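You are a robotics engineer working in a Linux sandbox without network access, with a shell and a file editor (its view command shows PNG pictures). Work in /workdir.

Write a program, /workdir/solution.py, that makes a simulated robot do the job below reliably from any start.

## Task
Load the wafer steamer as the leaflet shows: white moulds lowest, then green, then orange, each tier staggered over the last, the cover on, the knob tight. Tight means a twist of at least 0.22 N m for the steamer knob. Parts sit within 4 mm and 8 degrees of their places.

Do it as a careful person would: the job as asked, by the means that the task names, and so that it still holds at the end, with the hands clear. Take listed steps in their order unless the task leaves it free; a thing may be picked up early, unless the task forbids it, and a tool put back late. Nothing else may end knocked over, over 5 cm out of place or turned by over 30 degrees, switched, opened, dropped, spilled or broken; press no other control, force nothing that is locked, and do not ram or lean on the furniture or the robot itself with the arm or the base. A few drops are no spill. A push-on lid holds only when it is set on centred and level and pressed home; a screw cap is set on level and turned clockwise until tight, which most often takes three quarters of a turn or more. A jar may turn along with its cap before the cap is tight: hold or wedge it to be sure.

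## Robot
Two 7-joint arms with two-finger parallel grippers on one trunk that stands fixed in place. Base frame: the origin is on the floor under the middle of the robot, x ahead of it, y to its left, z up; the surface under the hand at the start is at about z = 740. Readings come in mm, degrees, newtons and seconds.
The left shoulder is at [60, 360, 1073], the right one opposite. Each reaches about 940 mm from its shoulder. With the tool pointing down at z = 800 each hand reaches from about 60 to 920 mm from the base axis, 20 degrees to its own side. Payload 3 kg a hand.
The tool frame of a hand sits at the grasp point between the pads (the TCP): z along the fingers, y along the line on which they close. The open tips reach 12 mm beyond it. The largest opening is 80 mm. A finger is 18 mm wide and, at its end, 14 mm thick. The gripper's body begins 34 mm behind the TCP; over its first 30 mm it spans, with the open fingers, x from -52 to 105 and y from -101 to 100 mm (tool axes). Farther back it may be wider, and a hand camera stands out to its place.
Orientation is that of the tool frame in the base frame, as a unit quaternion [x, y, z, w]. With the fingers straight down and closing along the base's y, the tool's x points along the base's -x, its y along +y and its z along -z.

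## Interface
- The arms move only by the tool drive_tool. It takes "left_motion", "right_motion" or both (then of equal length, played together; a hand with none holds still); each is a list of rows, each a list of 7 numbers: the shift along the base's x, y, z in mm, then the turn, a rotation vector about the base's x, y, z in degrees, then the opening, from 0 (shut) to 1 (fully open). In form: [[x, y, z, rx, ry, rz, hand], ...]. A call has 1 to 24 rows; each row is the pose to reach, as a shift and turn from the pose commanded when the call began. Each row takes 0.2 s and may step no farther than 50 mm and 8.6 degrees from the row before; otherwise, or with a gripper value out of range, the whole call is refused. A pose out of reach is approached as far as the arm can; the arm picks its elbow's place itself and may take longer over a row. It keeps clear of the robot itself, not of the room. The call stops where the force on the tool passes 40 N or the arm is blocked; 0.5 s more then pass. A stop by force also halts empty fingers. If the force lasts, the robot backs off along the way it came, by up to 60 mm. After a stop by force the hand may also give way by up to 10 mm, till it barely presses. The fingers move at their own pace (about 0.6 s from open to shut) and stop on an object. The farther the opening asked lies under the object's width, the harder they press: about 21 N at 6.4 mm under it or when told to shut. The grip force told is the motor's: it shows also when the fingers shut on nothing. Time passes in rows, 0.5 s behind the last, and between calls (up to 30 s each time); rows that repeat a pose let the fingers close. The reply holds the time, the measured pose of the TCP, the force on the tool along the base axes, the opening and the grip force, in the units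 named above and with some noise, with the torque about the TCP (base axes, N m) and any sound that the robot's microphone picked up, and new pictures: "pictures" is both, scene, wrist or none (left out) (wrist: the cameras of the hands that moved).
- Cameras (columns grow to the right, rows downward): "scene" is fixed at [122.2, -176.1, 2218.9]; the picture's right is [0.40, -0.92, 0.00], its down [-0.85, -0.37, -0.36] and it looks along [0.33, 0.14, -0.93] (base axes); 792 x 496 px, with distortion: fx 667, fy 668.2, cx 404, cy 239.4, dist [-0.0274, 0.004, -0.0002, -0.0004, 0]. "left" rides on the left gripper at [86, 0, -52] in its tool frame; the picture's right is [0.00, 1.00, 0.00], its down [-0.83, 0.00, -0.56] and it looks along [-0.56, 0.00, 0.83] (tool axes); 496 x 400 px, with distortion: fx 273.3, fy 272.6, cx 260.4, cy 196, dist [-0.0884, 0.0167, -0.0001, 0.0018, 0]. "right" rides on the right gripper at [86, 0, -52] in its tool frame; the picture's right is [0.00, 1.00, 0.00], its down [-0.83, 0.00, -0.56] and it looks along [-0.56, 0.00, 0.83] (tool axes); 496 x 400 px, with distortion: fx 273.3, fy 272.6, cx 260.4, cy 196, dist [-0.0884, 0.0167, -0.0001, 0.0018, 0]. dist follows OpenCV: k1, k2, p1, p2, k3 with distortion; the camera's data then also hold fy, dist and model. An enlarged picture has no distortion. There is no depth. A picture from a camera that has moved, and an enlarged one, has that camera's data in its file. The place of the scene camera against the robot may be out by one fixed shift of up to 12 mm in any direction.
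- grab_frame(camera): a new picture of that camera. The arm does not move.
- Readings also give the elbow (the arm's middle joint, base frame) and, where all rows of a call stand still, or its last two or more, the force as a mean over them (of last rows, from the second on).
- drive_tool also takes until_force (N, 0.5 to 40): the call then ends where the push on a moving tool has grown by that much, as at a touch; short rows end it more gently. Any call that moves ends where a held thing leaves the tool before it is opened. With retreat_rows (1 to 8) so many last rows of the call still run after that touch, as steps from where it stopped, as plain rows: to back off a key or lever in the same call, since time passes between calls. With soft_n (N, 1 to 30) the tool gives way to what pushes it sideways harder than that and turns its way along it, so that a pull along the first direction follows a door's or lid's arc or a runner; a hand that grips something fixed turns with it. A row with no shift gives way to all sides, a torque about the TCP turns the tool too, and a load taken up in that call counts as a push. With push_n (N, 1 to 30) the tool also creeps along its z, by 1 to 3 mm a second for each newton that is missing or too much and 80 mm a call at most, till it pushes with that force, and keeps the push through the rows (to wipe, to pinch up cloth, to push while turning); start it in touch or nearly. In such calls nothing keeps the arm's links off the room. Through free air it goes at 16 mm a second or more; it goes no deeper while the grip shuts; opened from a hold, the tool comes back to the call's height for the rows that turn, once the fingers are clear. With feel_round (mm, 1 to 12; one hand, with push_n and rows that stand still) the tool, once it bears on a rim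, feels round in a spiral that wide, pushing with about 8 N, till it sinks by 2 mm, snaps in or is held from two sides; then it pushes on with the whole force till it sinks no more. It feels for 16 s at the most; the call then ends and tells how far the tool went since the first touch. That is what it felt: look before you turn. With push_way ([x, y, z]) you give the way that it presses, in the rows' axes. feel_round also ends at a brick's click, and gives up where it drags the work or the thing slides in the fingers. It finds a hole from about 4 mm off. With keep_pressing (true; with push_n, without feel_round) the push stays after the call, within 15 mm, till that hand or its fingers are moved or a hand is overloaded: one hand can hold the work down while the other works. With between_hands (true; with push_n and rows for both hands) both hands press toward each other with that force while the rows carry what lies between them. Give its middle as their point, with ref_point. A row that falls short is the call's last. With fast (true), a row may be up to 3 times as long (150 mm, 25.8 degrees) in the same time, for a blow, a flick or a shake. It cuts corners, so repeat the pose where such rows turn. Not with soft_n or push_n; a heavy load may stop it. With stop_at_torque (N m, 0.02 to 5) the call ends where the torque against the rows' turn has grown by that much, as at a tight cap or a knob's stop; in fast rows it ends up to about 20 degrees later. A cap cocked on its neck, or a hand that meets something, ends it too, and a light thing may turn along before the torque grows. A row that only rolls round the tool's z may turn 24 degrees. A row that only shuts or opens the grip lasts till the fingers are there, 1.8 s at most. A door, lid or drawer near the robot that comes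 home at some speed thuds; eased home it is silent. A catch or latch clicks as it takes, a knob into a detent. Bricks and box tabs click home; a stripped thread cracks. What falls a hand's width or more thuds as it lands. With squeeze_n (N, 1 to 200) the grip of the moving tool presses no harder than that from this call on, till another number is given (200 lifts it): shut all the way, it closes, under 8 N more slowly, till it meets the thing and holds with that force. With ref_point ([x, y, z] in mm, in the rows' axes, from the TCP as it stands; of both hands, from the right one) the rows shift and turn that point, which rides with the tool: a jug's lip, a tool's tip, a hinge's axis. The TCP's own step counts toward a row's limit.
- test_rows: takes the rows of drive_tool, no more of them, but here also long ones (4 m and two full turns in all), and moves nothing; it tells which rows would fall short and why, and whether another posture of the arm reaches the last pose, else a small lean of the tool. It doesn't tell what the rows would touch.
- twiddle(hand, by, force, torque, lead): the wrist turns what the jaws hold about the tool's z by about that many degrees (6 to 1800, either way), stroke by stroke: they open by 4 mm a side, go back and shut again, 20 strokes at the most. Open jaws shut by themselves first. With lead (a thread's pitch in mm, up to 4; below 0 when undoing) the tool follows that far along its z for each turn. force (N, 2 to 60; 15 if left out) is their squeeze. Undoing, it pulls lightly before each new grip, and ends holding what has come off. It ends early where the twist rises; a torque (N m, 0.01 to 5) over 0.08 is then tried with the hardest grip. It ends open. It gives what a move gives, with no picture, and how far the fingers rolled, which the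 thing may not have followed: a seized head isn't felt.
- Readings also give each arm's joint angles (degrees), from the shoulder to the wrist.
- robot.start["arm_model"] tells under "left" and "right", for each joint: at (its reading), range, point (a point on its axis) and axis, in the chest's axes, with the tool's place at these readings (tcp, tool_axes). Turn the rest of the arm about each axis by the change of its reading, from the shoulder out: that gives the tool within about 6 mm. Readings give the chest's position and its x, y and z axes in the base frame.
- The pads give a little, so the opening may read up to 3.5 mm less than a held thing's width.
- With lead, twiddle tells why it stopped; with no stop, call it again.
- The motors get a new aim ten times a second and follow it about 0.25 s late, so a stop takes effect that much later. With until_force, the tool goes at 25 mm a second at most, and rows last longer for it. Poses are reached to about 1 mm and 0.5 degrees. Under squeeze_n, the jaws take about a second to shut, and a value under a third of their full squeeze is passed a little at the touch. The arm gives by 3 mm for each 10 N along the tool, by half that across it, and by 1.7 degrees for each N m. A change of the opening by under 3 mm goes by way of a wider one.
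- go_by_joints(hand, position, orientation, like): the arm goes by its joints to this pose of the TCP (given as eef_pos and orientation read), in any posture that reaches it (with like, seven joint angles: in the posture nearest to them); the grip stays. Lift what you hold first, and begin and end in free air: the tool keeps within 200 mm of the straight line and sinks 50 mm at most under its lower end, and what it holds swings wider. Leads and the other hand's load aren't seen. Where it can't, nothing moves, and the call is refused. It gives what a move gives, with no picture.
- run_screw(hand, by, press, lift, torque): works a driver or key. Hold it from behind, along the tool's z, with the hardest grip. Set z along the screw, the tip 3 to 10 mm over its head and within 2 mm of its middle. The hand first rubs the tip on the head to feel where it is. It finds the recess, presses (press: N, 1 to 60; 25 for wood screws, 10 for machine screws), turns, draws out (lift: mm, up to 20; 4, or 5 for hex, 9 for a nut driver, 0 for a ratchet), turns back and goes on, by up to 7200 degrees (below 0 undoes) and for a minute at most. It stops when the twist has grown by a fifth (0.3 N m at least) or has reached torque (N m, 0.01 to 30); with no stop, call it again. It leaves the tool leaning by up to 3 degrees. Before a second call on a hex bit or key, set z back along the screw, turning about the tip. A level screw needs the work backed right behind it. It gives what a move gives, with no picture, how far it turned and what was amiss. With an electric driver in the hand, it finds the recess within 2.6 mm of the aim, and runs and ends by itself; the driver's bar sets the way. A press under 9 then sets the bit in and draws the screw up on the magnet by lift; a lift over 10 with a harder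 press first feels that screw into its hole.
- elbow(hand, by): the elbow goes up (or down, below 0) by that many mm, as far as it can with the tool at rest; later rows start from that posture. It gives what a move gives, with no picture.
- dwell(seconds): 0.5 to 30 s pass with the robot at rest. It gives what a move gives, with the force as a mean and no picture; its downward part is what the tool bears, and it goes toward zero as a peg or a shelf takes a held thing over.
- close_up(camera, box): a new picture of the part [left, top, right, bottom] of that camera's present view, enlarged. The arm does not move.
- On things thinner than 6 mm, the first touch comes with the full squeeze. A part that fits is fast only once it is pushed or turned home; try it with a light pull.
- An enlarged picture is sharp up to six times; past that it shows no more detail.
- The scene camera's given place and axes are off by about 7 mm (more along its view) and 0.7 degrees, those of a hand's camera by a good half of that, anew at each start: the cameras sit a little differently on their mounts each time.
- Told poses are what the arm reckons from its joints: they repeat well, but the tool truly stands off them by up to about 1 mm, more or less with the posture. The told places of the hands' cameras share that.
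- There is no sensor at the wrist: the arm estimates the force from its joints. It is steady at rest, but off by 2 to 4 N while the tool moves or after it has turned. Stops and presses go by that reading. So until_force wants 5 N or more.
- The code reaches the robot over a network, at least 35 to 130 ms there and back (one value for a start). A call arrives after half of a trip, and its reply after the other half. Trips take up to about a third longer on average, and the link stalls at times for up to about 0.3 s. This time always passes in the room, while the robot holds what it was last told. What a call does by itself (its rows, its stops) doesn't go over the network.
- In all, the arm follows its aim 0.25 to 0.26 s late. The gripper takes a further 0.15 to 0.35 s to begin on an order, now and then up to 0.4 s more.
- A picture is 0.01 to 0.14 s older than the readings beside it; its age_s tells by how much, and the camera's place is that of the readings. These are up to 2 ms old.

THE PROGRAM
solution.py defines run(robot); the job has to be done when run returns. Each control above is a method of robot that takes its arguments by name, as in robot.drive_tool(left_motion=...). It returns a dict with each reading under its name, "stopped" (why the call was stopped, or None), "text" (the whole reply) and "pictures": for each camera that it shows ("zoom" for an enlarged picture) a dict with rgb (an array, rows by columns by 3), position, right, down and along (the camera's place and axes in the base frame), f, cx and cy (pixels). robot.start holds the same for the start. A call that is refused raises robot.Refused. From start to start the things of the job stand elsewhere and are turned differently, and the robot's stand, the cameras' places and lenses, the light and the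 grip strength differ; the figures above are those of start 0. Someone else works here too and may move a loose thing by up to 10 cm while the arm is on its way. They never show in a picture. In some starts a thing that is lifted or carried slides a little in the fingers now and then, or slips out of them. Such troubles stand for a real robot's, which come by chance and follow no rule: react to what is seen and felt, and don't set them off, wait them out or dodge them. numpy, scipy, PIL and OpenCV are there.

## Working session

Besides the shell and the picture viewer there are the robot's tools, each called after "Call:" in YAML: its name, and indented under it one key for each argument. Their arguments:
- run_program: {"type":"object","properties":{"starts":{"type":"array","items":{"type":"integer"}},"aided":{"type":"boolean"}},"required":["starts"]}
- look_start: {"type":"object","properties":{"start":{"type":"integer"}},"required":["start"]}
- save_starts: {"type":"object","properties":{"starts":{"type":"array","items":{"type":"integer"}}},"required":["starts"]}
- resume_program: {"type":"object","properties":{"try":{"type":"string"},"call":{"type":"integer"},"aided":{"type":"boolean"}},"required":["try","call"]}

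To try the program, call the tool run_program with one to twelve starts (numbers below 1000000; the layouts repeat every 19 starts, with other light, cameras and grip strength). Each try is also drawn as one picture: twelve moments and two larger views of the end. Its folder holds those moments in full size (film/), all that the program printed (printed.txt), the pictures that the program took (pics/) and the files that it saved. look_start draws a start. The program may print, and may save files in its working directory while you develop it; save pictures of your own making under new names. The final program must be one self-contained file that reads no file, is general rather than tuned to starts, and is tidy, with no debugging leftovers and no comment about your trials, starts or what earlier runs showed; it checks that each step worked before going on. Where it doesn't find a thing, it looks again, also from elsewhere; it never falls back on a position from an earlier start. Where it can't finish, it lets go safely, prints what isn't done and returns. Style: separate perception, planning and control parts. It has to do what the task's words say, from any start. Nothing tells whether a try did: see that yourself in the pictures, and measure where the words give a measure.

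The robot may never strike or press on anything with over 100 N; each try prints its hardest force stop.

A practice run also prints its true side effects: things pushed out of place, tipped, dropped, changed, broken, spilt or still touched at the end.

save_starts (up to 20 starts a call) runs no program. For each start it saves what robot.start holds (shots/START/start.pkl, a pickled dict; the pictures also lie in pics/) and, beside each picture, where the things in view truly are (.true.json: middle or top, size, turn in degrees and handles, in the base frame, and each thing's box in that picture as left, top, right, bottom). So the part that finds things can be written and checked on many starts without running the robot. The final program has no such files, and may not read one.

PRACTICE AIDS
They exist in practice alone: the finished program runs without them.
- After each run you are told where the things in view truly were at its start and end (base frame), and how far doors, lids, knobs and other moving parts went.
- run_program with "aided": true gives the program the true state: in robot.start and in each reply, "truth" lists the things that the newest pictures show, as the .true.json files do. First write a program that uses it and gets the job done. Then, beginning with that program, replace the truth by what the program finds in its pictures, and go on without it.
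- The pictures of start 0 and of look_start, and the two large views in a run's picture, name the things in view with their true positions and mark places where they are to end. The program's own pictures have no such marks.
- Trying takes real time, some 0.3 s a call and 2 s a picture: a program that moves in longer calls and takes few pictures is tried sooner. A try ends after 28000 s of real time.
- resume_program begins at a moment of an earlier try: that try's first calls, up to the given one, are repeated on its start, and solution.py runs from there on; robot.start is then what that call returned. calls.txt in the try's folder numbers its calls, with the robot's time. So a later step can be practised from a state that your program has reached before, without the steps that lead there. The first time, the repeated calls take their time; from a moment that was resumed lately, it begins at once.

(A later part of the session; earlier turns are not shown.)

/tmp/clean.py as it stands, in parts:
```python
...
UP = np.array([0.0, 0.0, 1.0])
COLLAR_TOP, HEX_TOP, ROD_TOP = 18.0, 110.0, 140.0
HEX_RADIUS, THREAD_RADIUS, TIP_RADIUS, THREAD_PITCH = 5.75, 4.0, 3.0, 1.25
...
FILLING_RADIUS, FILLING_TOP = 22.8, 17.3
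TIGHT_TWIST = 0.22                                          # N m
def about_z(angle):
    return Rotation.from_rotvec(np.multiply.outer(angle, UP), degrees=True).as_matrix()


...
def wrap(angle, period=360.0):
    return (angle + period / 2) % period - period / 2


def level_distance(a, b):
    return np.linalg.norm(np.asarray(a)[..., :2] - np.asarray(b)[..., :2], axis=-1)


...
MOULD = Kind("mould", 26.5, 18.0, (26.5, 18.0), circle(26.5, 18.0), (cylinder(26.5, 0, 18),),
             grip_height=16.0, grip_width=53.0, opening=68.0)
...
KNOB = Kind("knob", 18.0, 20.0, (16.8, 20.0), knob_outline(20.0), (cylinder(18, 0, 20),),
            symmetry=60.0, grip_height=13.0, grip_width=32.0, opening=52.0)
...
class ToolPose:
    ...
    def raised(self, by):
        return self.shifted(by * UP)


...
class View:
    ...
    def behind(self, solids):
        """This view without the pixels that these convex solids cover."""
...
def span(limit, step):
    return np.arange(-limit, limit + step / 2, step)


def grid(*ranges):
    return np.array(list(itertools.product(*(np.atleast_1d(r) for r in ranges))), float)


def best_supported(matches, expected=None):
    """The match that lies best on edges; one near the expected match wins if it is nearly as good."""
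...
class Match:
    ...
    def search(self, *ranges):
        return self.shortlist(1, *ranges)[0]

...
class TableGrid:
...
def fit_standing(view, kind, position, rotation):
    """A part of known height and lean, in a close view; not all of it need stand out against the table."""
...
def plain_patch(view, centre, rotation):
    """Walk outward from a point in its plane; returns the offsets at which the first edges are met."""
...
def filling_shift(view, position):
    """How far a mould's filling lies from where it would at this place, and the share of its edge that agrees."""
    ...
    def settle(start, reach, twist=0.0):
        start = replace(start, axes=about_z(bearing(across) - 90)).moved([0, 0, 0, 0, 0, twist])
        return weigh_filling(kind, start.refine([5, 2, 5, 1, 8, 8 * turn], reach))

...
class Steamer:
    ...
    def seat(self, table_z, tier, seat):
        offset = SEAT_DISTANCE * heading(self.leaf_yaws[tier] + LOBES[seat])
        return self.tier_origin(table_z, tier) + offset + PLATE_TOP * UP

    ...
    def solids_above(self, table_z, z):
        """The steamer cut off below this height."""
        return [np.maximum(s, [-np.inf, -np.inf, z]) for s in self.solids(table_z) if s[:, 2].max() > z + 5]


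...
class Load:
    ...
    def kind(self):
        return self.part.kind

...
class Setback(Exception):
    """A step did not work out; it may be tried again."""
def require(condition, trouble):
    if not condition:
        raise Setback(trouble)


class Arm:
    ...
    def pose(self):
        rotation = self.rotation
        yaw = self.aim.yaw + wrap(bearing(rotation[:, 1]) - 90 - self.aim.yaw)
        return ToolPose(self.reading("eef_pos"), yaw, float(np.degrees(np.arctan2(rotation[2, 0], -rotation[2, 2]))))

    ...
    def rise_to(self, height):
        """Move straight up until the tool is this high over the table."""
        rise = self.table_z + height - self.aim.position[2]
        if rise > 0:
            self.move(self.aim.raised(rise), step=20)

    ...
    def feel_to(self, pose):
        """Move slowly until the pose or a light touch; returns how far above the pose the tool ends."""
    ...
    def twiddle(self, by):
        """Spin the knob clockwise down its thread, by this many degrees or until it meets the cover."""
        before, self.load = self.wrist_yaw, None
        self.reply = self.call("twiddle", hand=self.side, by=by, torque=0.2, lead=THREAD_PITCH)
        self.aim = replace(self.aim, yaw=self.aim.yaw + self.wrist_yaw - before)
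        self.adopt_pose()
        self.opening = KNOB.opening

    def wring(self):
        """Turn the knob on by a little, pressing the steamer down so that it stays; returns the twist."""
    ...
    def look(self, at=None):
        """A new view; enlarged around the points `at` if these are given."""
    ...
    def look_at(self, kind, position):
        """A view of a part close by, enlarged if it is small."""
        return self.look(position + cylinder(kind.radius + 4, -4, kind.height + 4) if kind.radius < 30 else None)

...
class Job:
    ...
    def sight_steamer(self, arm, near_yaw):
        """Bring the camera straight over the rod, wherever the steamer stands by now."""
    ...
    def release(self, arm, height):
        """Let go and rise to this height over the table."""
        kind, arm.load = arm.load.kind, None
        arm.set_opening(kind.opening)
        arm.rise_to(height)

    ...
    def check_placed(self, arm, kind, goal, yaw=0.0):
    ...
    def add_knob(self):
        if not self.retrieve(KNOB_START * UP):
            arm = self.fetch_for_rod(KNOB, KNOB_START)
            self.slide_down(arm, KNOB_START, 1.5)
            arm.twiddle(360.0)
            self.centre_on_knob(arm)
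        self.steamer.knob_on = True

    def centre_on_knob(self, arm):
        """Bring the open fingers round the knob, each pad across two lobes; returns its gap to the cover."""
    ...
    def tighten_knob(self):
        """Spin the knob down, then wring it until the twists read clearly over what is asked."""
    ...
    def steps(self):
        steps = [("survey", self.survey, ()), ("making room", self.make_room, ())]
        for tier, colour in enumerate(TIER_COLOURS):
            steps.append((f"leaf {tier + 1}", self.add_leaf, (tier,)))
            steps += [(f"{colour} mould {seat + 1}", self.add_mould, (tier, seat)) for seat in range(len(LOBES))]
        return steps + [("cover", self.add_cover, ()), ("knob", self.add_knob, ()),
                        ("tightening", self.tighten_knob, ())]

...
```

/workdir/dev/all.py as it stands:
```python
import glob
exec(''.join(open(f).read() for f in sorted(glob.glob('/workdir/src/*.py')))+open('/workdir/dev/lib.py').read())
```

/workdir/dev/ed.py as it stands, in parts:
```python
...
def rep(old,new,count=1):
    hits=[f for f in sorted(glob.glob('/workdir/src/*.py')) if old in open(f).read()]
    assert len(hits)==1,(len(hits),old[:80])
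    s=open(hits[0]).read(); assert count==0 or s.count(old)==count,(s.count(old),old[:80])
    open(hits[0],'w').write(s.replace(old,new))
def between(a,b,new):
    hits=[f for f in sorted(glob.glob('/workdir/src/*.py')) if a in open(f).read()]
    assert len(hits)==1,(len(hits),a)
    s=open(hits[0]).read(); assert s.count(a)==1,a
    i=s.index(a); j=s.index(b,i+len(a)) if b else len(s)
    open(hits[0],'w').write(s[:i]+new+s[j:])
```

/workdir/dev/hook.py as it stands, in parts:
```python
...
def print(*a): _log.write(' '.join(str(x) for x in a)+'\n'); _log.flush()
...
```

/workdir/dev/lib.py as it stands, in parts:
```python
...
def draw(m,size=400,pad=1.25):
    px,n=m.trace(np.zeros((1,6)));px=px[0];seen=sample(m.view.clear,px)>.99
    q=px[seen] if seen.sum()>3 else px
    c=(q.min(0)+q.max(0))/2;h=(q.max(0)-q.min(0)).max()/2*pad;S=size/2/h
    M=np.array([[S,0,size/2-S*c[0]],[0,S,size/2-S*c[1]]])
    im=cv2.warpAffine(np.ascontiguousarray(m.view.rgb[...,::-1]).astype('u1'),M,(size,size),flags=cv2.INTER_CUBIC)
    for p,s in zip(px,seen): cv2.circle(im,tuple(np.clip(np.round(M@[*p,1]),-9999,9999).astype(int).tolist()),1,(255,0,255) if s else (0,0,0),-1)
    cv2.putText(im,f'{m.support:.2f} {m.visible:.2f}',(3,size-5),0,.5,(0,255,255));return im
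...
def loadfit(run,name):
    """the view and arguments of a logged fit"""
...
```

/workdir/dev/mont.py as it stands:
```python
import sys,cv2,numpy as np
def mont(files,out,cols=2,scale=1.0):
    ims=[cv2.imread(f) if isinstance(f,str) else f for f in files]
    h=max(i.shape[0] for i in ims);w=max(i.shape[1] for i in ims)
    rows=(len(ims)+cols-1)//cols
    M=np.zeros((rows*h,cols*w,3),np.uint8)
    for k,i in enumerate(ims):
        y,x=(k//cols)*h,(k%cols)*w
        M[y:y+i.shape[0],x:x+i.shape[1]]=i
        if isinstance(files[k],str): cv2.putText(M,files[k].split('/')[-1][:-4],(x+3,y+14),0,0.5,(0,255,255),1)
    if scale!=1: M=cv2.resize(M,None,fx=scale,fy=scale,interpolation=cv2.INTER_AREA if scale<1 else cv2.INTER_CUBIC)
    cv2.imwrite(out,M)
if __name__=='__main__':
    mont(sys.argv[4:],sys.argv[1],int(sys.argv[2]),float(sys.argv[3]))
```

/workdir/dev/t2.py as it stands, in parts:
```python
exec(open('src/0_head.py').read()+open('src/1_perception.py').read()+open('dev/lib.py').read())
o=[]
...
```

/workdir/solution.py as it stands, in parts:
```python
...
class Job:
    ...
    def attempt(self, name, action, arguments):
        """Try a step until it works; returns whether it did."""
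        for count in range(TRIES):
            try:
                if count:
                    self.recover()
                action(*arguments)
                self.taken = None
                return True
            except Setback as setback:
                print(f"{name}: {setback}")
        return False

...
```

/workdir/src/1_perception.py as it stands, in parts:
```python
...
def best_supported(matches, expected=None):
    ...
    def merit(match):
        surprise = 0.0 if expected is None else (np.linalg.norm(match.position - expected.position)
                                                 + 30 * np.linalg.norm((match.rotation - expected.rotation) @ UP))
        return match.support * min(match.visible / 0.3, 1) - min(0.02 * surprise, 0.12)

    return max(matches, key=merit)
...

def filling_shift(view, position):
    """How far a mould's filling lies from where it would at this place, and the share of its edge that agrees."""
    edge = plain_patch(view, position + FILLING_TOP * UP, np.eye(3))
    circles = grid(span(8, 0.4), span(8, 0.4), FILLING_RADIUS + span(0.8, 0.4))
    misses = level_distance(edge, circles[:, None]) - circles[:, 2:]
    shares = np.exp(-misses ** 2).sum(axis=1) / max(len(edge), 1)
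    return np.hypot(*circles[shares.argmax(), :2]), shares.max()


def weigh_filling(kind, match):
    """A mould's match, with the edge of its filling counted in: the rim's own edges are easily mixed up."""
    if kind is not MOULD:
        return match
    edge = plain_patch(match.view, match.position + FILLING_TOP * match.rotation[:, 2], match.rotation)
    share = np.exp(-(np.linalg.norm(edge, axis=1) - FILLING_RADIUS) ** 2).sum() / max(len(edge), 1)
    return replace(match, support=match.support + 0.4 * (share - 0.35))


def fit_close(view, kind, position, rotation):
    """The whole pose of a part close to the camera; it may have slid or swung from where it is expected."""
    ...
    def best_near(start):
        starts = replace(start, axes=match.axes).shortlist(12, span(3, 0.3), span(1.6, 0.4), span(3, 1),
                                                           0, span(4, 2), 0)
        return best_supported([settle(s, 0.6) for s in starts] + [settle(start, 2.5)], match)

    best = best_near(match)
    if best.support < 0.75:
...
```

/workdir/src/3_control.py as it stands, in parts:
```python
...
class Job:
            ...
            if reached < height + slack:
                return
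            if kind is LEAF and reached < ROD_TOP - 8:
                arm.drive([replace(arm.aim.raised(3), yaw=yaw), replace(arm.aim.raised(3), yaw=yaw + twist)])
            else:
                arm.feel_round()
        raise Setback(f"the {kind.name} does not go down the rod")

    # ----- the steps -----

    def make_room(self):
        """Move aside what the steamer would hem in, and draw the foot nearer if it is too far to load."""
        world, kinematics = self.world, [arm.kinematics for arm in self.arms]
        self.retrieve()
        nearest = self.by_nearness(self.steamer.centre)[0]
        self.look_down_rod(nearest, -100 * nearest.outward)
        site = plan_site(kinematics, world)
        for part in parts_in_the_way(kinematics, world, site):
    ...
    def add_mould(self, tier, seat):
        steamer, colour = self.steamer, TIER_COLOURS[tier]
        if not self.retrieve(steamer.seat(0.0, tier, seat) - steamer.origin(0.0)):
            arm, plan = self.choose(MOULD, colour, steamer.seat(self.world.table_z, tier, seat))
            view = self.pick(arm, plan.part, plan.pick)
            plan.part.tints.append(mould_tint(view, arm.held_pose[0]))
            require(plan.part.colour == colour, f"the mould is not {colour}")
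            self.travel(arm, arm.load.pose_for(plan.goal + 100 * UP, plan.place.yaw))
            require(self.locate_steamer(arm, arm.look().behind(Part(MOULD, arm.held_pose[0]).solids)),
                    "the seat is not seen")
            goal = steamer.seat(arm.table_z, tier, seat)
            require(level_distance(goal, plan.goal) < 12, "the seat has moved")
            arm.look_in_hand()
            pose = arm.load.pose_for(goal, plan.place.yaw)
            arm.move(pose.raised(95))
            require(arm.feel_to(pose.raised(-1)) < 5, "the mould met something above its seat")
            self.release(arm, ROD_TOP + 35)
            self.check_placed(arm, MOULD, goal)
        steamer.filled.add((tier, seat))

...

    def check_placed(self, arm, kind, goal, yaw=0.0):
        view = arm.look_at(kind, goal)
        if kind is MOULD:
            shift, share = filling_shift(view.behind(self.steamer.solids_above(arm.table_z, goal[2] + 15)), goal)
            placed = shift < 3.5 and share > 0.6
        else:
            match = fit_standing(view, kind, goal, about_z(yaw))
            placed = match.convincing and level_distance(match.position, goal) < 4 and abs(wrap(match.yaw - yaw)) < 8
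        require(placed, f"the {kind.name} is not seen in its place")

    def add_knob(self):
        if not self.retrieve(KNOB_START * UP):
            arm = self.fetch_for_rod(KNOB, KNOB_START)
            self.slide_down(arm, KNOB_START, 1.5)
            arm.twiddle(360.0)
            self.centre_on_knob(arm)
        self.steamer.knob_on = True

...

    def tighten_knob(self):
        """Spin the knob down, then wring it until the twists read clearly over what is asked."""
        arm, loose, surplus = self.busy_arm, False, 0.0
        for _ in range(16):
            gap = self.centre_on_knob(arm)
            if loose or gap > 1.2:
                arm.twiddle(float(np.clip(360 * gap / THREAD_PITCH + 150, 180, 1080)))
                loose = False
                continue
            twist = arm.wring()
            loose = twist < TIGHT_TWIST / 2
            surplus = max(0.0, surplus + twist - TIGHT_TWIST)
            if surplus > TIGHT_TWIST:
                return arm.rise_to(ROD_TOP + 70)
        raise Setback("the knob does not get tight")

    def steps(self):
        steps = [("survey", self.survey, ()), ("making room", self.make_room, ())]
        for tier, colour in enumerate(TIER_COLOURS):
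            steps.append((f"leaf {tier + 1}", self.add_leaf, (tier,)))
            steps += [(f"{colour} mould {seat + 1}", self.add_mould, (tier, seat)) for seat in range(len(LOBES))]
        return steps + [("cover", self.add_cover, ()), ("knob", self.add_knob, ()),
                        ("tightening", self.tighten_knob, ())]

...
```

View /tmp/m.png

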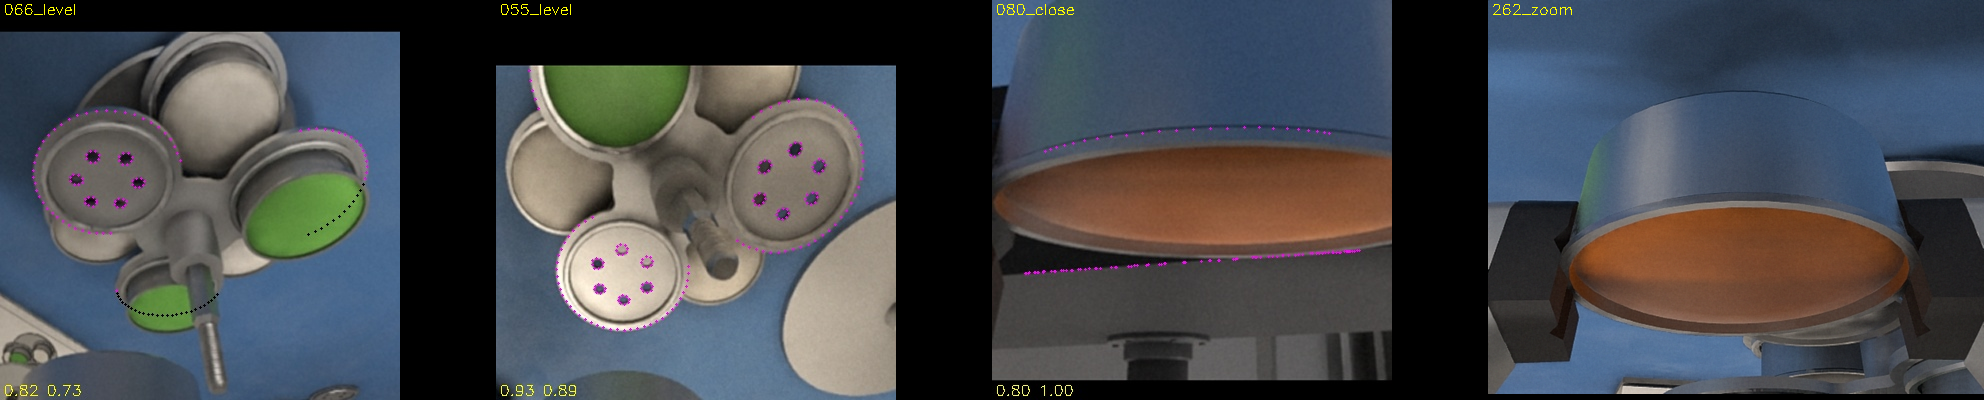

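```bash
cd /workdir && python3 - <<'EOF'
import pickle
for r,ns in (('026_start22',(56,58,61,63,66,67,68)),('026_start38',(50,52,55,56,57,61))):
  for n in ns:
    t=pickle.load(open(f'runs/{r}/fits/{n:03d}.truth','rb'))
    print(r,n,[(x['name'][:9],x['centre'],x['yaw'],x['tilt']) for x in t if ('leaf' in x['name'] and x['centre'][2]>790) or ('green' in x['name'] and x['centre'][2]>790) or 'foot' in x['name']])
EOF
cat dev/lib.py | head -60; grep CAL runs/026_start{22,38}/log.txt
```

```text
026_start22 56 [('steamer f', [760.0, 149.0, 810.0], 13.0, 0), ('steamer l', [747.0, 153.0, 806.0], -107.0, 0), ('green sag', [797.0, 183.0, 902.0], 15.0, 0), ('leaflet', [1042.0, 188.0, 873.0], -94.0, 0)]
026_start22 58 [('steamer f', [760.0, 149.0, 810.0], 13.0, 0), ('steamer l', [748.0, 152.0, 806.0], -106.0, 0), ('green sag', [795.0, 184.0, 802.0], 16.0, 0), ('leaflet', [1042.0, 188.0, 873.0], -94.0, 0)]
026_start22 61 [('steamer f', [760.0, 149.0, 810.0], 13.0, 0), ('steamer l', [748.0, 152.0, 806.0], -106.0, 0), ('green sag', [710.0, 165.0, 902.0], 64.0, 1), ('green sag', [795.0, 184.0, 802.0], 16.0, 0), ('leaflet', [1042.0, 188.0, 873.0], -94.0, 0)]
026_start22 63 [('steamer f', [760.0, 149.0, 810.0], 13.0, 0), ('steamer l', [748.0, 152.0, 806.0], -104.0, 0), ('green sag', [712.0, 162.0, 802.0], 66.0, 0), ('green sag', [795.0, 185.0, 802.0], 18.0, 0), ('leaflet', [1042.0, 188.0, 873.0], -94.0, 0)]
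026_start22 66 [('steamer f', [760.0, 149.0, 810.0], 13.0, 0), ('steamer l', [748.0, 152.0, 806.0], -104.0, 0), ('green sag', [712.0, 162.0, 802.0], 66.0, 0), ('green sag', [795.0, 185.0, 802.0], 18.0, 0), ('green sag', [772.0, 100.0, 900.0], 124.0, 0), ('leaflet', [1042.0, 188.0, 873.0], -94.0, 0)]
026_start22 67 [('steamer f', [760.0, 149.0, 810.0], 13.0, 0), ('steamer l', [748.0, 152.0, 806.0], -104.0, 0), ('green sag', [712.0, 162.0, 802.0], 66.0, 0), ('green sag', [795.0, 185.0, 802.0], 18.0, 0), ('green sag', [772.0, 100.0, 900.0], 124.0, 0), ('leaflet', [1042.0, 188.0, 873.0], -94.0, 0)]
026_start22 68 [('steamer f', [759.0, 150.0, 810.0], 12.0, 0), ('steamer l', [747.0, 155.0, 806.0], -108.0, 0), ('green sag', [711.0, 165.0, 802.0], 63.0, 0), ('green sag', [796.0, 184.0, 802.0], 15.0, 0), ('green sag', [770.0, 102.0, 802.0], 120.0, 0), ('leaflet', [1042.0, 188.0, 873.0], -94.0, 0)]
026_start38 50 [('steamer f', [686.0, -14.0, 810.0], 162.0, 0), ('steamer l', [674.0, -17.0, 806.0], -78.0, 0), ('green sag', [702.0, 33.0, 902.0], -79.0, 0), ('leaflet', [972.0, 57.0, 873.0], -99.0, 0)]
026_start38 52 [('steamer f', [686.0, -14.0, 810.0], 162.0, 0), ('steamer l', [674.0, -17.0, 806.0], -78.0, 0), ('green sag', [702.0, 33.0, 802.0], -79.0, 0), ('leaflet', [972.0, 57.0, 873.0], -99.0, 0)]
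026_start38 55 [('steamer f', [686.0, -14.0, 810.0], 162.0, 0), ('steamer l', [674.0, -17.0, 806.0], -78.0, 0), ('green sag', [637.0, -24.0, 902.0], -128.0, 0), ('green sag', [702.0, 33.0, 802.0], -79.0, 0), ('leaflet', [972.0, 57.0, 873.0], -99.0, 0)]
026_start38 56 [('steamer f', [686.0, -14.0, 810.0], 162.0, 0), ('steamer l', [674.0, -17.0, 806.0], -78.0, 0), ('green sag', [637.0, -24.0, 902.0], -128.0, 0), ('green sag', [702.0, 33.0, 802.0], -79.0, 0), ('leaflet', [972.0, 57.0, 873.0], -99.0, 0)]
026_start38 57 [('steamer f', [686.0, -14.0, 810.0], 162.0, 0), ('steamer l', [674.0, -17.0, 806.0], -76.0, 0), ('green sag', [639.0, -27.0, 802.0], -127.0, 0), ('green sag', [700.0, 34.0, 802.0], -76.0, 0), ('leaflet', [972.0, 57.0, 873.0], -99.0, 0)]
026_start38 61 [('steamer f', [686.0, -14.0, 810.0], 162.0, 0), ('steamer l', [674.0, -17.0, 806.0], -76.0, 0), ('green sag', [639.0, -27.0, 802.0], -127.0, 0), ('green sag', [700.0, 34.0, 802.0], -76.0, 0), ('leaflet', [972.0, 57.0, 873.0], -99.0, 0)]
import pickle,os,json,time,sys
sys.path.insert(0,'/workdir/dev')
from mont import mont
def draw(m,size=400,pad=1.25):
    px,n=m.trace(np.zeros((1,6)));px=px[0];seen=sample(m.view.clear,px)>.99
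    q=px[seen] if seen.sum()>3 else px
    c=(q.min(0)+q.max(0))/2;h=(q.max(0)-q.min(0)).max()/2*pad;S=size/2/h
    M=np.array([[S,0,size/2-S*c[0]],[0,S,size/2-S*c[1]]])
    im=cv2.warpAffine(np.ascontiguousarray(m.view.rgb[...,::-1]).astype('u1'),M,(size,size),flags=cv2.INTER_CUBIC)
    for p,s in zip(px,seen): cv2.circle(im,tuple(np.clip(np.round(M@[*p,1]),-9999,9999).astype(int).tolist()),1,(255,0,255) if s else (0,0,0),-1)
    cv2.putText(im,f'{m.support:.2f} {m.visible:.2f}',(3,size-5),0,.5,(0,255,255));return im
class _U(pickle.Unpickler):
    def persistent_load(s,i): return globals().get(i)
def state(f): return _U(open('/workdir/runs/'+f,'rb')).load()[1]
np.set_printoptions(precision=2,suppress=True,linewidth=200)
def loadfit(run,name):
    """the view and arguments of a logged fit"""
    pic,pos,axes,clear,args,n=pickle.load(open(f'/workdir/runs/{run}/fits/{name}.pkl','rb'))
    import glob
    fs=sorted(glob.glob(f'/workdir/runs/{run}/pics/*.png'),key=lambda f:int(os.path.basename(f).split('_')[0]))
    fs=[f for f in fs if not os.path.basename(f).startswith('000')]
    pic['rgb']=cv2.imread(fs[n-1])[...,::-1].copy()
    v=View(pic,np.zeros(6)); v.position,v.axes=pos,axes
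    v.clear=np.unpackbits(clear)[:v.clear.size].reshape(v.clear.shape).astype('f4')
    return v,[globals()[a.upper()] if isinstance(a,str) and a.upper() in globals() else a for a in args]
runs/026_start22/log.txt:  CAL left [ 2.47 -0.78 -9.77 -0.26 -0.32 -0.22] 739.0
runs/026_start22/log.txt:  CAL right [-0.03 -2.12 -3.41 -0.02 -0.46 -0.12] 740.22
runs/026_start38/log.txt:  CAL left [-0.57  2.24  6.63 -0.07  0.18  0.04] 739.0
runs/026_start38/log.txt:  CAL right [ 0.09  2.18 -4.21 -0.4   0.23  0.13] 740.0
```

```bash
cd /workdir && python3 - <<'EOF'
import glob,re,numpy as np
rows=[]
for f in sorted(glob.glob('runs/02[56]*/log.txt')):
    L=open(f).read().split('\n')
    for i,l in enumerate(L):
        if 'filling' in l:
            z=[float(re.search(r'\[[-\d.]+,[-\d.]+,([-\d.]+)\]',L[i-k])[1]) for k in (5,4)]
            fz=float(re.search(r'F\[[-\d.]+,[-\d.]+,([-\d.]+)\]',L[i-5])[1])
            rows.append((L[i-5].split()[2]=='l',z[0]-z[1],fz,float(l.split('[')[1].split()[0]),'stopped' in L[i-5]))
r=np.array(rows,float)
for s in (0,1):
    q=r[r[:,0]==s]; print(s,len(q),'dz',np.percentile(q[:,1],[0,10,50,90,100]).round(1),'fz',np.percentile(q[:,2],[0,10,50,90,100]).round(1),'shift',np.percentile(q[:,3],[0,10,50,90,100]).round(1),q[:,4].sum())
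print(np.corrcoef(r[:,1],r[:,3])[0,1]); print(r[r[:,3]>1.5])
EOF
grep -A32 "not seen in its place" runs/026_start38/log.txt | grep -v picture | cut -c1-110 | tail -14
```

```text
0 62 dz [-0.1  0.9  1.3  2.   2.3] fz [0.4 0.9 2.4 4.2 5.8] shift [0.  0.4 0.8 1.3 3.8] 1.0
1 47 dz [-0.1  0.1  1.1  1.7  2.2] fz [-1.2  0.5  2.3  3.9  4.9] shift [0.  0.4 0.8 1.3 3.7] 6.0
-0.007366913460568399
[[ 0.    0.    5.2   1.79  0.  ]
 [ 1.    0.9   1.9   2.    0.  ]
 [ 0.    0.    2.1   1.65  0.  ]
 [ 0.    2.    3.2   3.79  0.  ]
 [ 1.    1.4  -0.4   1.79  0.  ]
 [ 1.    1.3   2.7   3.69  0.  ]
 [ 1.    1.    1.3   2.53  0.  ]]
  #189 388.8 l [626.4,-24.3,924.3] F[-0.1,-0.9,0.1] Tz0.04 w80.0/0.0 q[20,34,23,97,-48,56,-72]  
  #190 389.6 l [626.6,-24.1,924.5] F[-0.4,-0.2,0.5] Tz0.01 w80.0/0.2 q[20,34,23,97,-48,56,-72]  
  #192 391.5 l [575.9,-99.3,924.9] F[-1.0,-1.5,0.0] Tz0.14 w80.0/0.1 q[27,37,25,92,-47,62,-67]  
  #193 392.3 l [576.3,-98.9,924.8] F[-1.2,-1.2,-0.1] Tz0.07 w80.0/0.0 q[27,37,25,92,-47,62,-67]  
  FALLEN 63 1s [645.87 -29.66 766.26] -> [639.19 -27.   786.86] lean 1.1 sup 0.75 vis 0.97
  #195 396.1 l [639.4,-26.9,882.1] F[-0.8,-0.5,-0.4] Tz0.08 w80.0/0.0 q[6,44,34,90,-27,54,-82]  
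  FIT 64 fit_standing [636.04 -30.75 787.14] yaw -0.3 lean [0.77 0.88] sup 0.90 vis 1.00
  #197 398.5 l [636.5,-30.7,844.2] F[-0.9,-1.7,-0.5] Tz0.1 w67.9/0.1 q[8,48,32,90,-29,51,-80]  
  #198 400.5 l [636.6,-30.9,811.8] F[1.3,0.5,-0.7] Tz0.13 w67.9/0.0 q[9,51,30,89,-30,49,-80] {'until_force': 8
  #199 402.4 l [636.6,-30.8,812.0] F[1.4,0.9,-0.6] Tz0.11 w51.3/29.9 q[9,51,31,89,-30,49,-80]  
  HOLD mould [  0.32  -0.47 -24.86] tilt 0.1 (tool -1.0, yaw -130) roll 0.1
  #200 404.2 l [636.6,-30.1,857.3] F[-0.3,1.2,-0.1] Tz-0.26 w51.3/29.9 q[7,46,32,90,-28,52,-81]  
  #201 405.1 l [636.6,-30.2,857.3] F[-0.3,1.2,0.2] Tz-0.22 w51.3/29.7 q[7,46,32,90,-28,52,-81]  
  FIT 65 fit_close [638.95 -27.85 837.12] yaw -0.4 lean [0.21 0.98] sup 0.77 vis 1.00
```

```bash
cd /workdir && cat dev/ed.py && python3 - <<'EOF'
exec(open('/workdir/dev/ed.py').read())
rep('src/1_perception.py','''        return match.support * min(match.visible / 0.3, 1) - min(0.02 * surprise, 0.12)
''','''        return match.support * min(match.visible / 0.3, 1) - np.interp(surprise, (0, 6, 25, 50), (0, 0.12, 0.12, 1))
''')
EOF
python3 - <<'EOF'
exec(open('/workdir/dev/all.py').read())
v,a=loadfit('026_start27','080_close')
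m=fit_close(v,*a); print(a[1],m.position,m.lean,m.support)
cv2.imwrite('/tmp/m.png',draw(m,700))
import pickle
print([x for x in pickle.load(open('/workdir/runs/026_start27/fits/080.truth','rb')) if 'orange' in x['name']])
EOF
grep -h "fit_close" runs/02[56]*/log.txt | awk '{print $(NF-2)}' | sort -n | head -30 | tr '\n' ' '
```

```text
import glob
def rep(old,new,count=1):
    hits=[f for f in sorted(glob.glob('/workdir/src/*.py')) if old in open(f).read()]
    assert len(hits)==1,(len(hits),old[:80])
    s=open(hits[0]).read(); assert count==0 or s.count(old)==count,(s.count(old),old[:80])
    open(hits[0],'w').write(s.replace(old,new))
def between(a,b,new):
    hits=[f for f in sorted(glob.glob('/workdir/src/*.py')) if a in open(f).read()]
    assert len(hits)==1,(len(hits),a)
    s=open(hits[0]).read(); assert s.count(a)==1,a
    i=s.index(a); j=s.index(b,i+len(a)) if b else len(s)
    open(hits[0],'w').write(s[:i]+new+s[j:])
[ 536.51 -324.06  786.05] [ 490.82 -299.64  782.46] 9.66817039999725 0.8033684066505122
[{'name': 'orange sago mould', 'centre': [636.0, -5.0, 834.0], 'size': [53.0, 53.0, 18.0], 'yaw': -106.0, 'tilt': 0, 'foot_top_z': [825.0, 843.0]}, {'name': 'orange sago mould', 'centre': [537.0, -324.0, 794.0], 'size': [53.0, 53.0, 18.0], 'yaw': 74.0, 'tilt': 0, 'foot_top_z': [785.0, 803.0]}, {'name': 'orange sago mould', 'centre': [617.0, -89.0, 834.0], 'size': [53.0, 53.0, 18.0], 'yaw': -162.0, 'tilt': 0, 'foot_top_z': [825.0, 843.0]}]
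0.58 0.63 0.67 0.69 0.70 0.70 0.70 0.71 0.71 0.71 0.71 0.71 0.72 0.72 0.72 0.73 0.73 0.73 0.73 0.73 0.73 0.74 0.74 0.74 0.74 0.74 0.74 0.75 0.75 0.76 Traceback (most recent call last):
  File "<stdin>", line 2, in <module>
  File "<string>", line 4, in rep
AssertionError: (0, 'src/1_perception.py')
```

View /tmp/m.png

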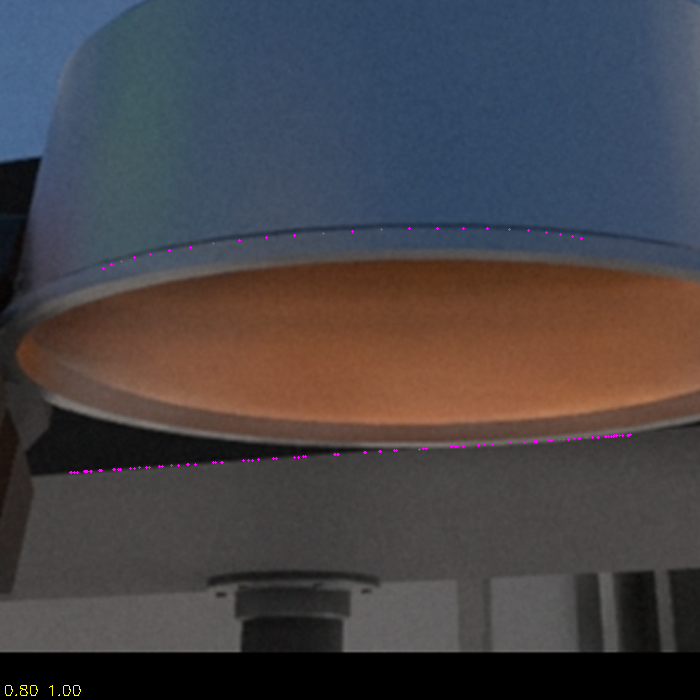

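```bash
cd /workdir && python3 - <<'EOF'
exec(open('/workdir/dev/ed.py').read())
rep('''        return match.support * min(match.visible / 0.3, 1) - min(0.02 * surprise, 0.12)
''','''        return match.support * min(match.visible / 0.3, 1) - np.interp(surprise, (0, 6, 25, 50), (0, 0.12, 0.16, 1))
''')
between('''    def tighten_knob(self):''','''    def steps(self):''','''    def tighten_knob(self):
        """Spin the knob down, then wring it until the twists read clearly over what is asked.

        Single readings are noisy, so their surplus is summed. Less of it will do once the knob
        is seen to have followed the fingers well beyond where it met the cover.
        """
        arm, loose, surplus, followed = self.busy_arm, False, 0.0, 0.0
        gap = self.centre_on_knob(arm)
        for _ in range(16):
            if loose or gap > 1.2:
                arm.twiddle(float(np.clip(360 * gap / THREAD_PITCH + 150, 180, 1080)))
                gap, loose, followed = self.centre_on_knob(arm), False, 0.0
                continue
            yaw, twist = arm.aim.yaw, arm.wring()
            gap, loose = self.centre_on_knob(arm), twist < TIGHT_TWIST / 2
            followed += wrap(yaw - arm.aim.yaw, KNOB.symmetry)
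            surplus = max(0.0, surplus + twist - TIGHT_TWIST)
            if surplus > (0.1 if followed > 16 else 0.3):
                return arm.rise_to(ROD_TOP + 70)
        raise Setback("the knob does not get tight")

''')
rep('''            require(arm.feel_to(pose.raised(-1)) < 5, "the mould met something above its seat")
            self.release(arm, ROD_TOP + 35)
            self.check_placed(arm, MOULD, goal)
''','''            require(arm.feel_to(pose) < 4, "the mould met something above its seat")
            self.release(arm, ROD_TOP + 35)
            self.check_seated(arm, tier, seat)
''')
between('''    def check_placed(self, arm, kind, goal, yaw=0.0):''','''    def add_knob(self):''','')
rep('''    # ----- the steps -----
''','''    def check_placed(self, arm, kind, goal, yaw=0.0):
        match = fit_standing(arm.look(), kind, goal, about_z(yaw))
        require(match.convincing and level_distance(match.position, goal) < 4 and abs(wrap(match.yaw - yaw)) < 8,
                f"the {kind.name} is not seen in its place")

    def check_seated(self, arm, tier, seat):
        steamer = self.steamer
        goal = steamer.seat(arm.table_z, tier, seat)
        view = arm.look_at(MOULD, goal).behind(steamer.solids_above(arm.table_z, goal[2] + 15))
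        if not shows_mould_at(view, goal):      # the leaf has play on the rod and may have turned with it
            self.sight_steamer(arm, arm.aim.yaw)
            require(shows_mould_at(view, steamer.seat(arm.table_z, tier, seat)), "the mould is not seen in its seat")

    # ----- the steps -----
''')
between('''def filling_shift(view, position):''','''def weigh_filling''','''def filling_shift(view, position):
    """How far a mould's filling lies from where it would at this place, and the share of its edge that agrees."""
    edge = plain_patch(view, position + FILLING_TOP * UP, np.eye(3))
    circles = grid(span(8, 0.4), span(8, 0.4), FILLING_RADIUS + span(0.8, 0.4))
    misses = level_distance(edge, circles[:, None]) - circles[:, 2:]
    shares = np.exp(-misses ** 2).sum(axis=1) / max(len(edge), 1)
    return np.hypot(*circles[shares.argmax(), :2]), shares.max()


def shows_mould_at(view, position):
    shift, share = filling_shift(view, position)
    return shift < 3.5 and share > 0.6


''')
EOF
python3 - <<'EOF'
exec(open('/workdir/dev/all.py').read())
v,a=loadfit('026_start27','080_close')
m=fit_close(v,*a); print(a[1],m.position,m.lean,m.support)
cv2.imwrite('/tmp/m.png',draw(m,700))
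EOF
timeout 550 python3 dev/regress.py close 026
```

```text
[ 536.51 -324.06  786.05] [ 538.2  -324.46  786.64] 0.15707052592959053 0.68938655184742
start22 067_close mould sup 0.72->0.72 moved [-0.  0. -0.] lean 0.2 err [-0.56  1.29  1.46]
start22 099_close cover sup 0.63->0.63 moved [-0.  0.  0.] lean 0.1 err [ 2.03  0.26 -0.32]
start23 091_close cover sup 0.71->0.71 moved [-0.  0. -0.] lean 0.3 err [1.21 0.04 3.12]
start23 092_close cover sup 0.67->0.67 moved [ 0. -0.  0.] lean 0.7 err [ 2.31 -1.47  2.41]
start24 026_close leaf sup 0.58->0.58 moved [ 0. -0. -0.] lean 3.5 err None
start24 090_close cover sup 0.71->0.71 moved [ 0.  0. -0.] lean 0.2 err [-1.32 -2.08  0.91]
start27 080_close mould sup 0.80->0.69 moved [ 47.38 -24.82   4.18] lean 0.2 err [ 1.2  -0.48  1.64]
start39 089_close cover sup 0.69->0.69 moved [-0. -0. -0.] lean 0.0 err [-0.68  0.96  1.54]
177 [0.94 0.94] 0.39 s each
```

View /tmp/m.png

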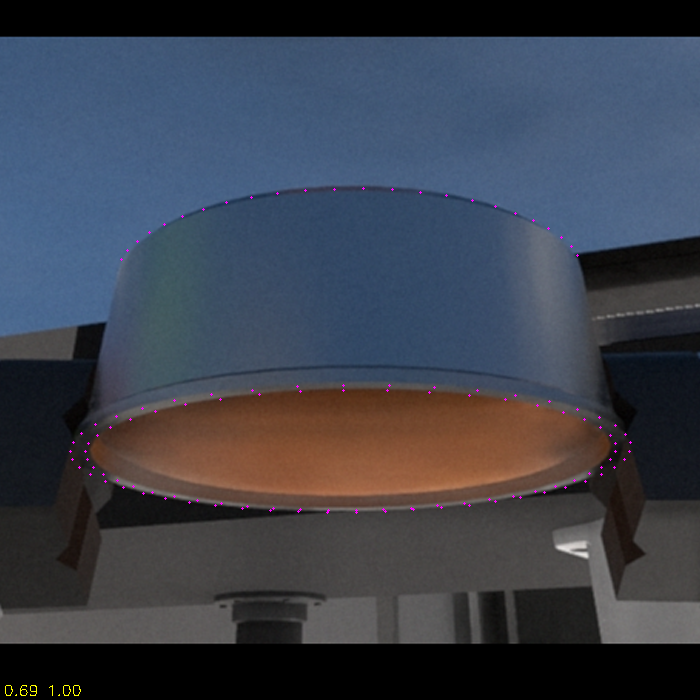

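```bash
cd /workdir && grep -A9 -B6 "FIT 26 fit_close" runs/026_start24/log.txt | cut -c1-170; python3 dev/mont.py /tmp/m.png 3 1.3 runs/026_start24/fits/026_close.jpg runs/026_start22/fits/099_close.jpg runs/026_start23/fits/092_close.jpg;  python3 -c "
import pickle
print([x for x in pickle.load(open('/workdir/runs/026_start24/fits/026.truth','rb')) if 'leaf' in x['name']])"
```

```text
  #63 136.4 l [457.7,320.1,800.3] F[-1.0,0.5,0.6] Tz-0.02 w45.6/0.0 q[36,24,-17,136,-32,56,-25]  
  #64 138.6 l [457.7,319.5,768.3] F[-0.1,-0.6,1.4] Tz-0.08 w45.6/0.1 q[37,29,-18,134,-32,52,-24] {'until_force': 8.0} 
  #65 139.8 l [457.8,319.6,768.3] F[-0.8,0.1,1.2] Tz-0.11 w23.1/37.4 q[37,29,-18,134,-32,52,-24]  
  HOLD leaf [ -2.03  -0.26 -29.55] tilt 44.0 (tool 44.0, yaw -70) roll 0.1
  #66 141.5 l [457.6,320.0,813.2] F[0.1,0.4,-2.6] Tz-0.19 w22.1/37.3 q[37,22,-18,136,-32,57,-26]  
  #67 picture 26 drive_tool
  FIT 26 fit_close [455.65 319.6  781.2 ] yaw 48.3 lean [1.92 2.87] sup 0.58 vis 0.65
  HOLD leaf [ -0.29  -2.04 -31.9 ] tilt 46.1 (tool 44.1, yaw -70) roll 2.9
  #68 150.3 l [554.2,87.5,930.2] F[0.6,0.9,-1.6] Tz-0.05 w22.1/37.1 q[49,30,-10,100,-30,83,-39]  
  #69 picture 27 drive_tool
  FIT 27 fit_close [553.94  90.79 900.57] yaw 30.4 lean [ 0.05 -2.33] sup 0.99 vis 0.66
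  HOLD leaf [ -2.98  -0.52 -29.83] tilt 43.9 (tool 46.2, yaw -90) roll 0.1
  #70 152.9 l [553.0,87.7,913.4] F[0.5,1.4,-1.0] Tz0.01 w22.1/37.3 q[48,30,-9,103,-30,78,-40]  
  #71 159.0 l [553.1,87.7,786.4] F[-0.7,1.2,-0.7] Tz-0.09 w22.1/36.9 q[46,43,-8,101,-31,68,-34] {'until_force': 8.0} ["stopped in row 24 (left hand): the force on the too
  #72 160.2 l [553.1,87.8,786.4] F[0.1,0.2,-0.8] Tz-0.03 w45.9/0.1 q[46,43,-8,101,-31,68,-34]  
  #73 162.6 l [552.7,87.6,913.8] F[-0.2,-0.2,-1.7] Tz-0.14 w45.9/0.1 q[47,29,-8,103,-31,78,-39]  
[{'name': 'steamer leaf', 'centre': [444.0, 324.0, 801.0], 'size': [153.0, 141.0, 32.0], 'yaw': -99.0, 'tilt': 0, 'foot_top_z': [784.0, 817.0]}, {'name': 'steamer leaf', 'centre': [657.0, 292.0, 756.0], 'size': [153.0, 141.0, 32.0], 'yaw': -49.0, 'tilt': 0, 'foot_top_z': [740.0, 772.0]}, {'name': 'steamer leaf', 'centre': [602.0, 530.0, 756.0], 'size': [153.0, 141.0, 32.0], 'yaw': -39.0, 'tilt': 0, 'foot_top_z': [740.0, 772.0]}]
```

View /tmp/m.png

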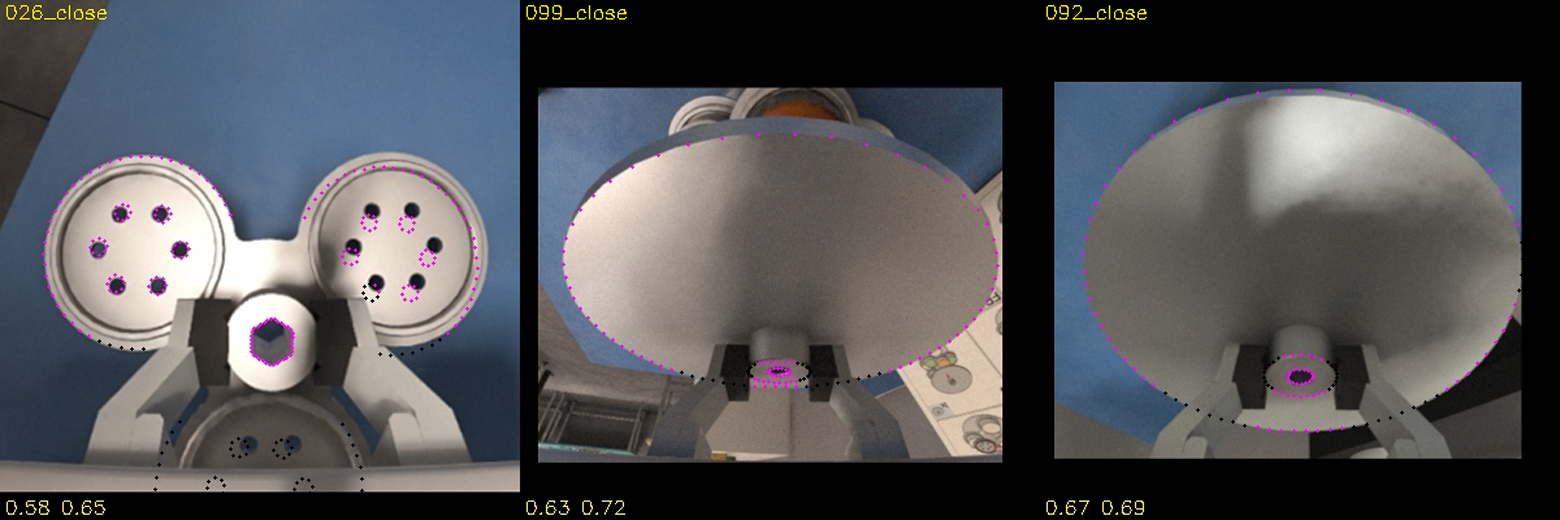

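```bash
cd /workdir && python3 - <<'EOF'
exec(open('/workdir/dev/ed.py').read())
rep('''        return best_supported([settle(s, 0.6) for s in starts] + [settle(start, 2.5)], match)
''','''        return best_supported([settle(s, 0.6) for s in starts]
                              + [settle(start, 2.5, twist) for twist in span(15 * turn, 3)], match)
''')
EOF
timeout 280 python3 dev/regress.py close 026 | tail -9;  timeout 280 python3 dev/regress.py close 025 | tail -9
```

```text
start22 067_close mould sup 0.72->0.72 moved [-0.  0. -0.] lean 0.2 err [-0.56  1.29  1.46]
start22 099_close cover sup 0.63->0.63 moved [-0.  0.  0.] lean 0.1 err [ 2.03  0.26 -0.32]
start23 091_close cover sup 0.71->0.71 moved [-0.  0. -0.] lean 0.3 err [1.21 0.04 3.12]
start23 092_close cover sup 0.67->0.67 moved [ 0. -0.  0.] lean 0.7 err [ 2.31 -1.47  2.41]
start24 026_close leaf sup 0.58->1.00 moved [0.8  2.06 2.17] lean 0.2 err None
start24 090_close cover sup 0.71->0.71 moved [ 0.  0. -0.] lean 0.2 err [-1.32 -2.08  0.91]
start27 080_close mould sup 0.80->0.69 moved [ 47.38 -24.82   4.18] lean 0.2 err [ 1.2  -0.48  1.64]
start39 089_close cover sup 0.69->0.69 moved [-0. -0. -0.] lean 0.0 err [-0.68  0.96  1.54]
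177 [0.95 0.94] 0.38 s each
start19 103_close cover sup 0.71->0.71 moved [ 0. -0. -0.] lean 0.7 err [-0.54 -1.94  2.06]
start20 084_close mould sup 0.71->0.71 moved [-0.  0. -0.] lean 0.9 err [ 2.26 -0.15  1.69]
start20 092_close cover sup 0.71->0.71 moved [-0.  0.  0.] lean 0.2 err [-0.54  0.72  1.9 ]
start25 099_close cover sup 0.70->0.70 moved [ 0.  0. -0.] lean 0.3 err [1.18 0.76 1.23]
start6 087_close cover sup 0.70->0.70 moved [ 0. -0. -0.] lean 0.3 err [1.06 1.16 1.39]
start6 088_close cover sup 0.70->0.70 moved [-0. -0. -0.] lean 0.2 err [0.56 1.14 1.84]
177 [0.94 0.94] 0.46 s each
```

```bash
cd /workdir && python3 - <<'EOF'
exec(open('/workdir/dev/ed.py').read())
rep('''            if surplus > (0.1 if followed > 16 else 0.3):
''','''            if surplus > (0.1 if followed > 16 else 0.3):
                print(f"The knob went {followed:.0f} degrees past the cover; its last twist read {twist:.2f} N m.")
''')
rep('''            except Setback as setback:
                print(f"{name}: {setback}")''','''            except (Setback, ValueError, cv2.error) as setback:     # the latter two: a degenerate fit
                print(f"{name}: {setback}")''')
EOF
cat src/*.py > solution.py && python3 -m py_compile solution.py && awk 'length>120{print FNR": "length}' solution.py; cp solution.py solution_v027.py; grep -n -B3 "^# =====" solution.py | sed -n 1,40p
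```

```text
14-from scipy.optimize import least_squares
15-from scipy.spatial.transform import Rotation
16-
17:# =====================================================================================
18-# Geometry of the parts and of the hand
19:# =====================================================================================
--
232-    return ToolPose(at - tool_rotation(yaw, tilt) @ tool_point, yaw, tilt)
233-
234-
235:# =====================================================================================
236-# Perception
237:# =====================================================================================
--
765-    return best
766-
767-
768:# =====================================================================================
769-# Planning
770:# =====================================================================================
--
1235-        return pose_with(self.offset, position, tool_yaw, self.tilt)
1236-
1237-
1238:# =====================================================================================
1239-# Control
1240:# =====================================================================================
```

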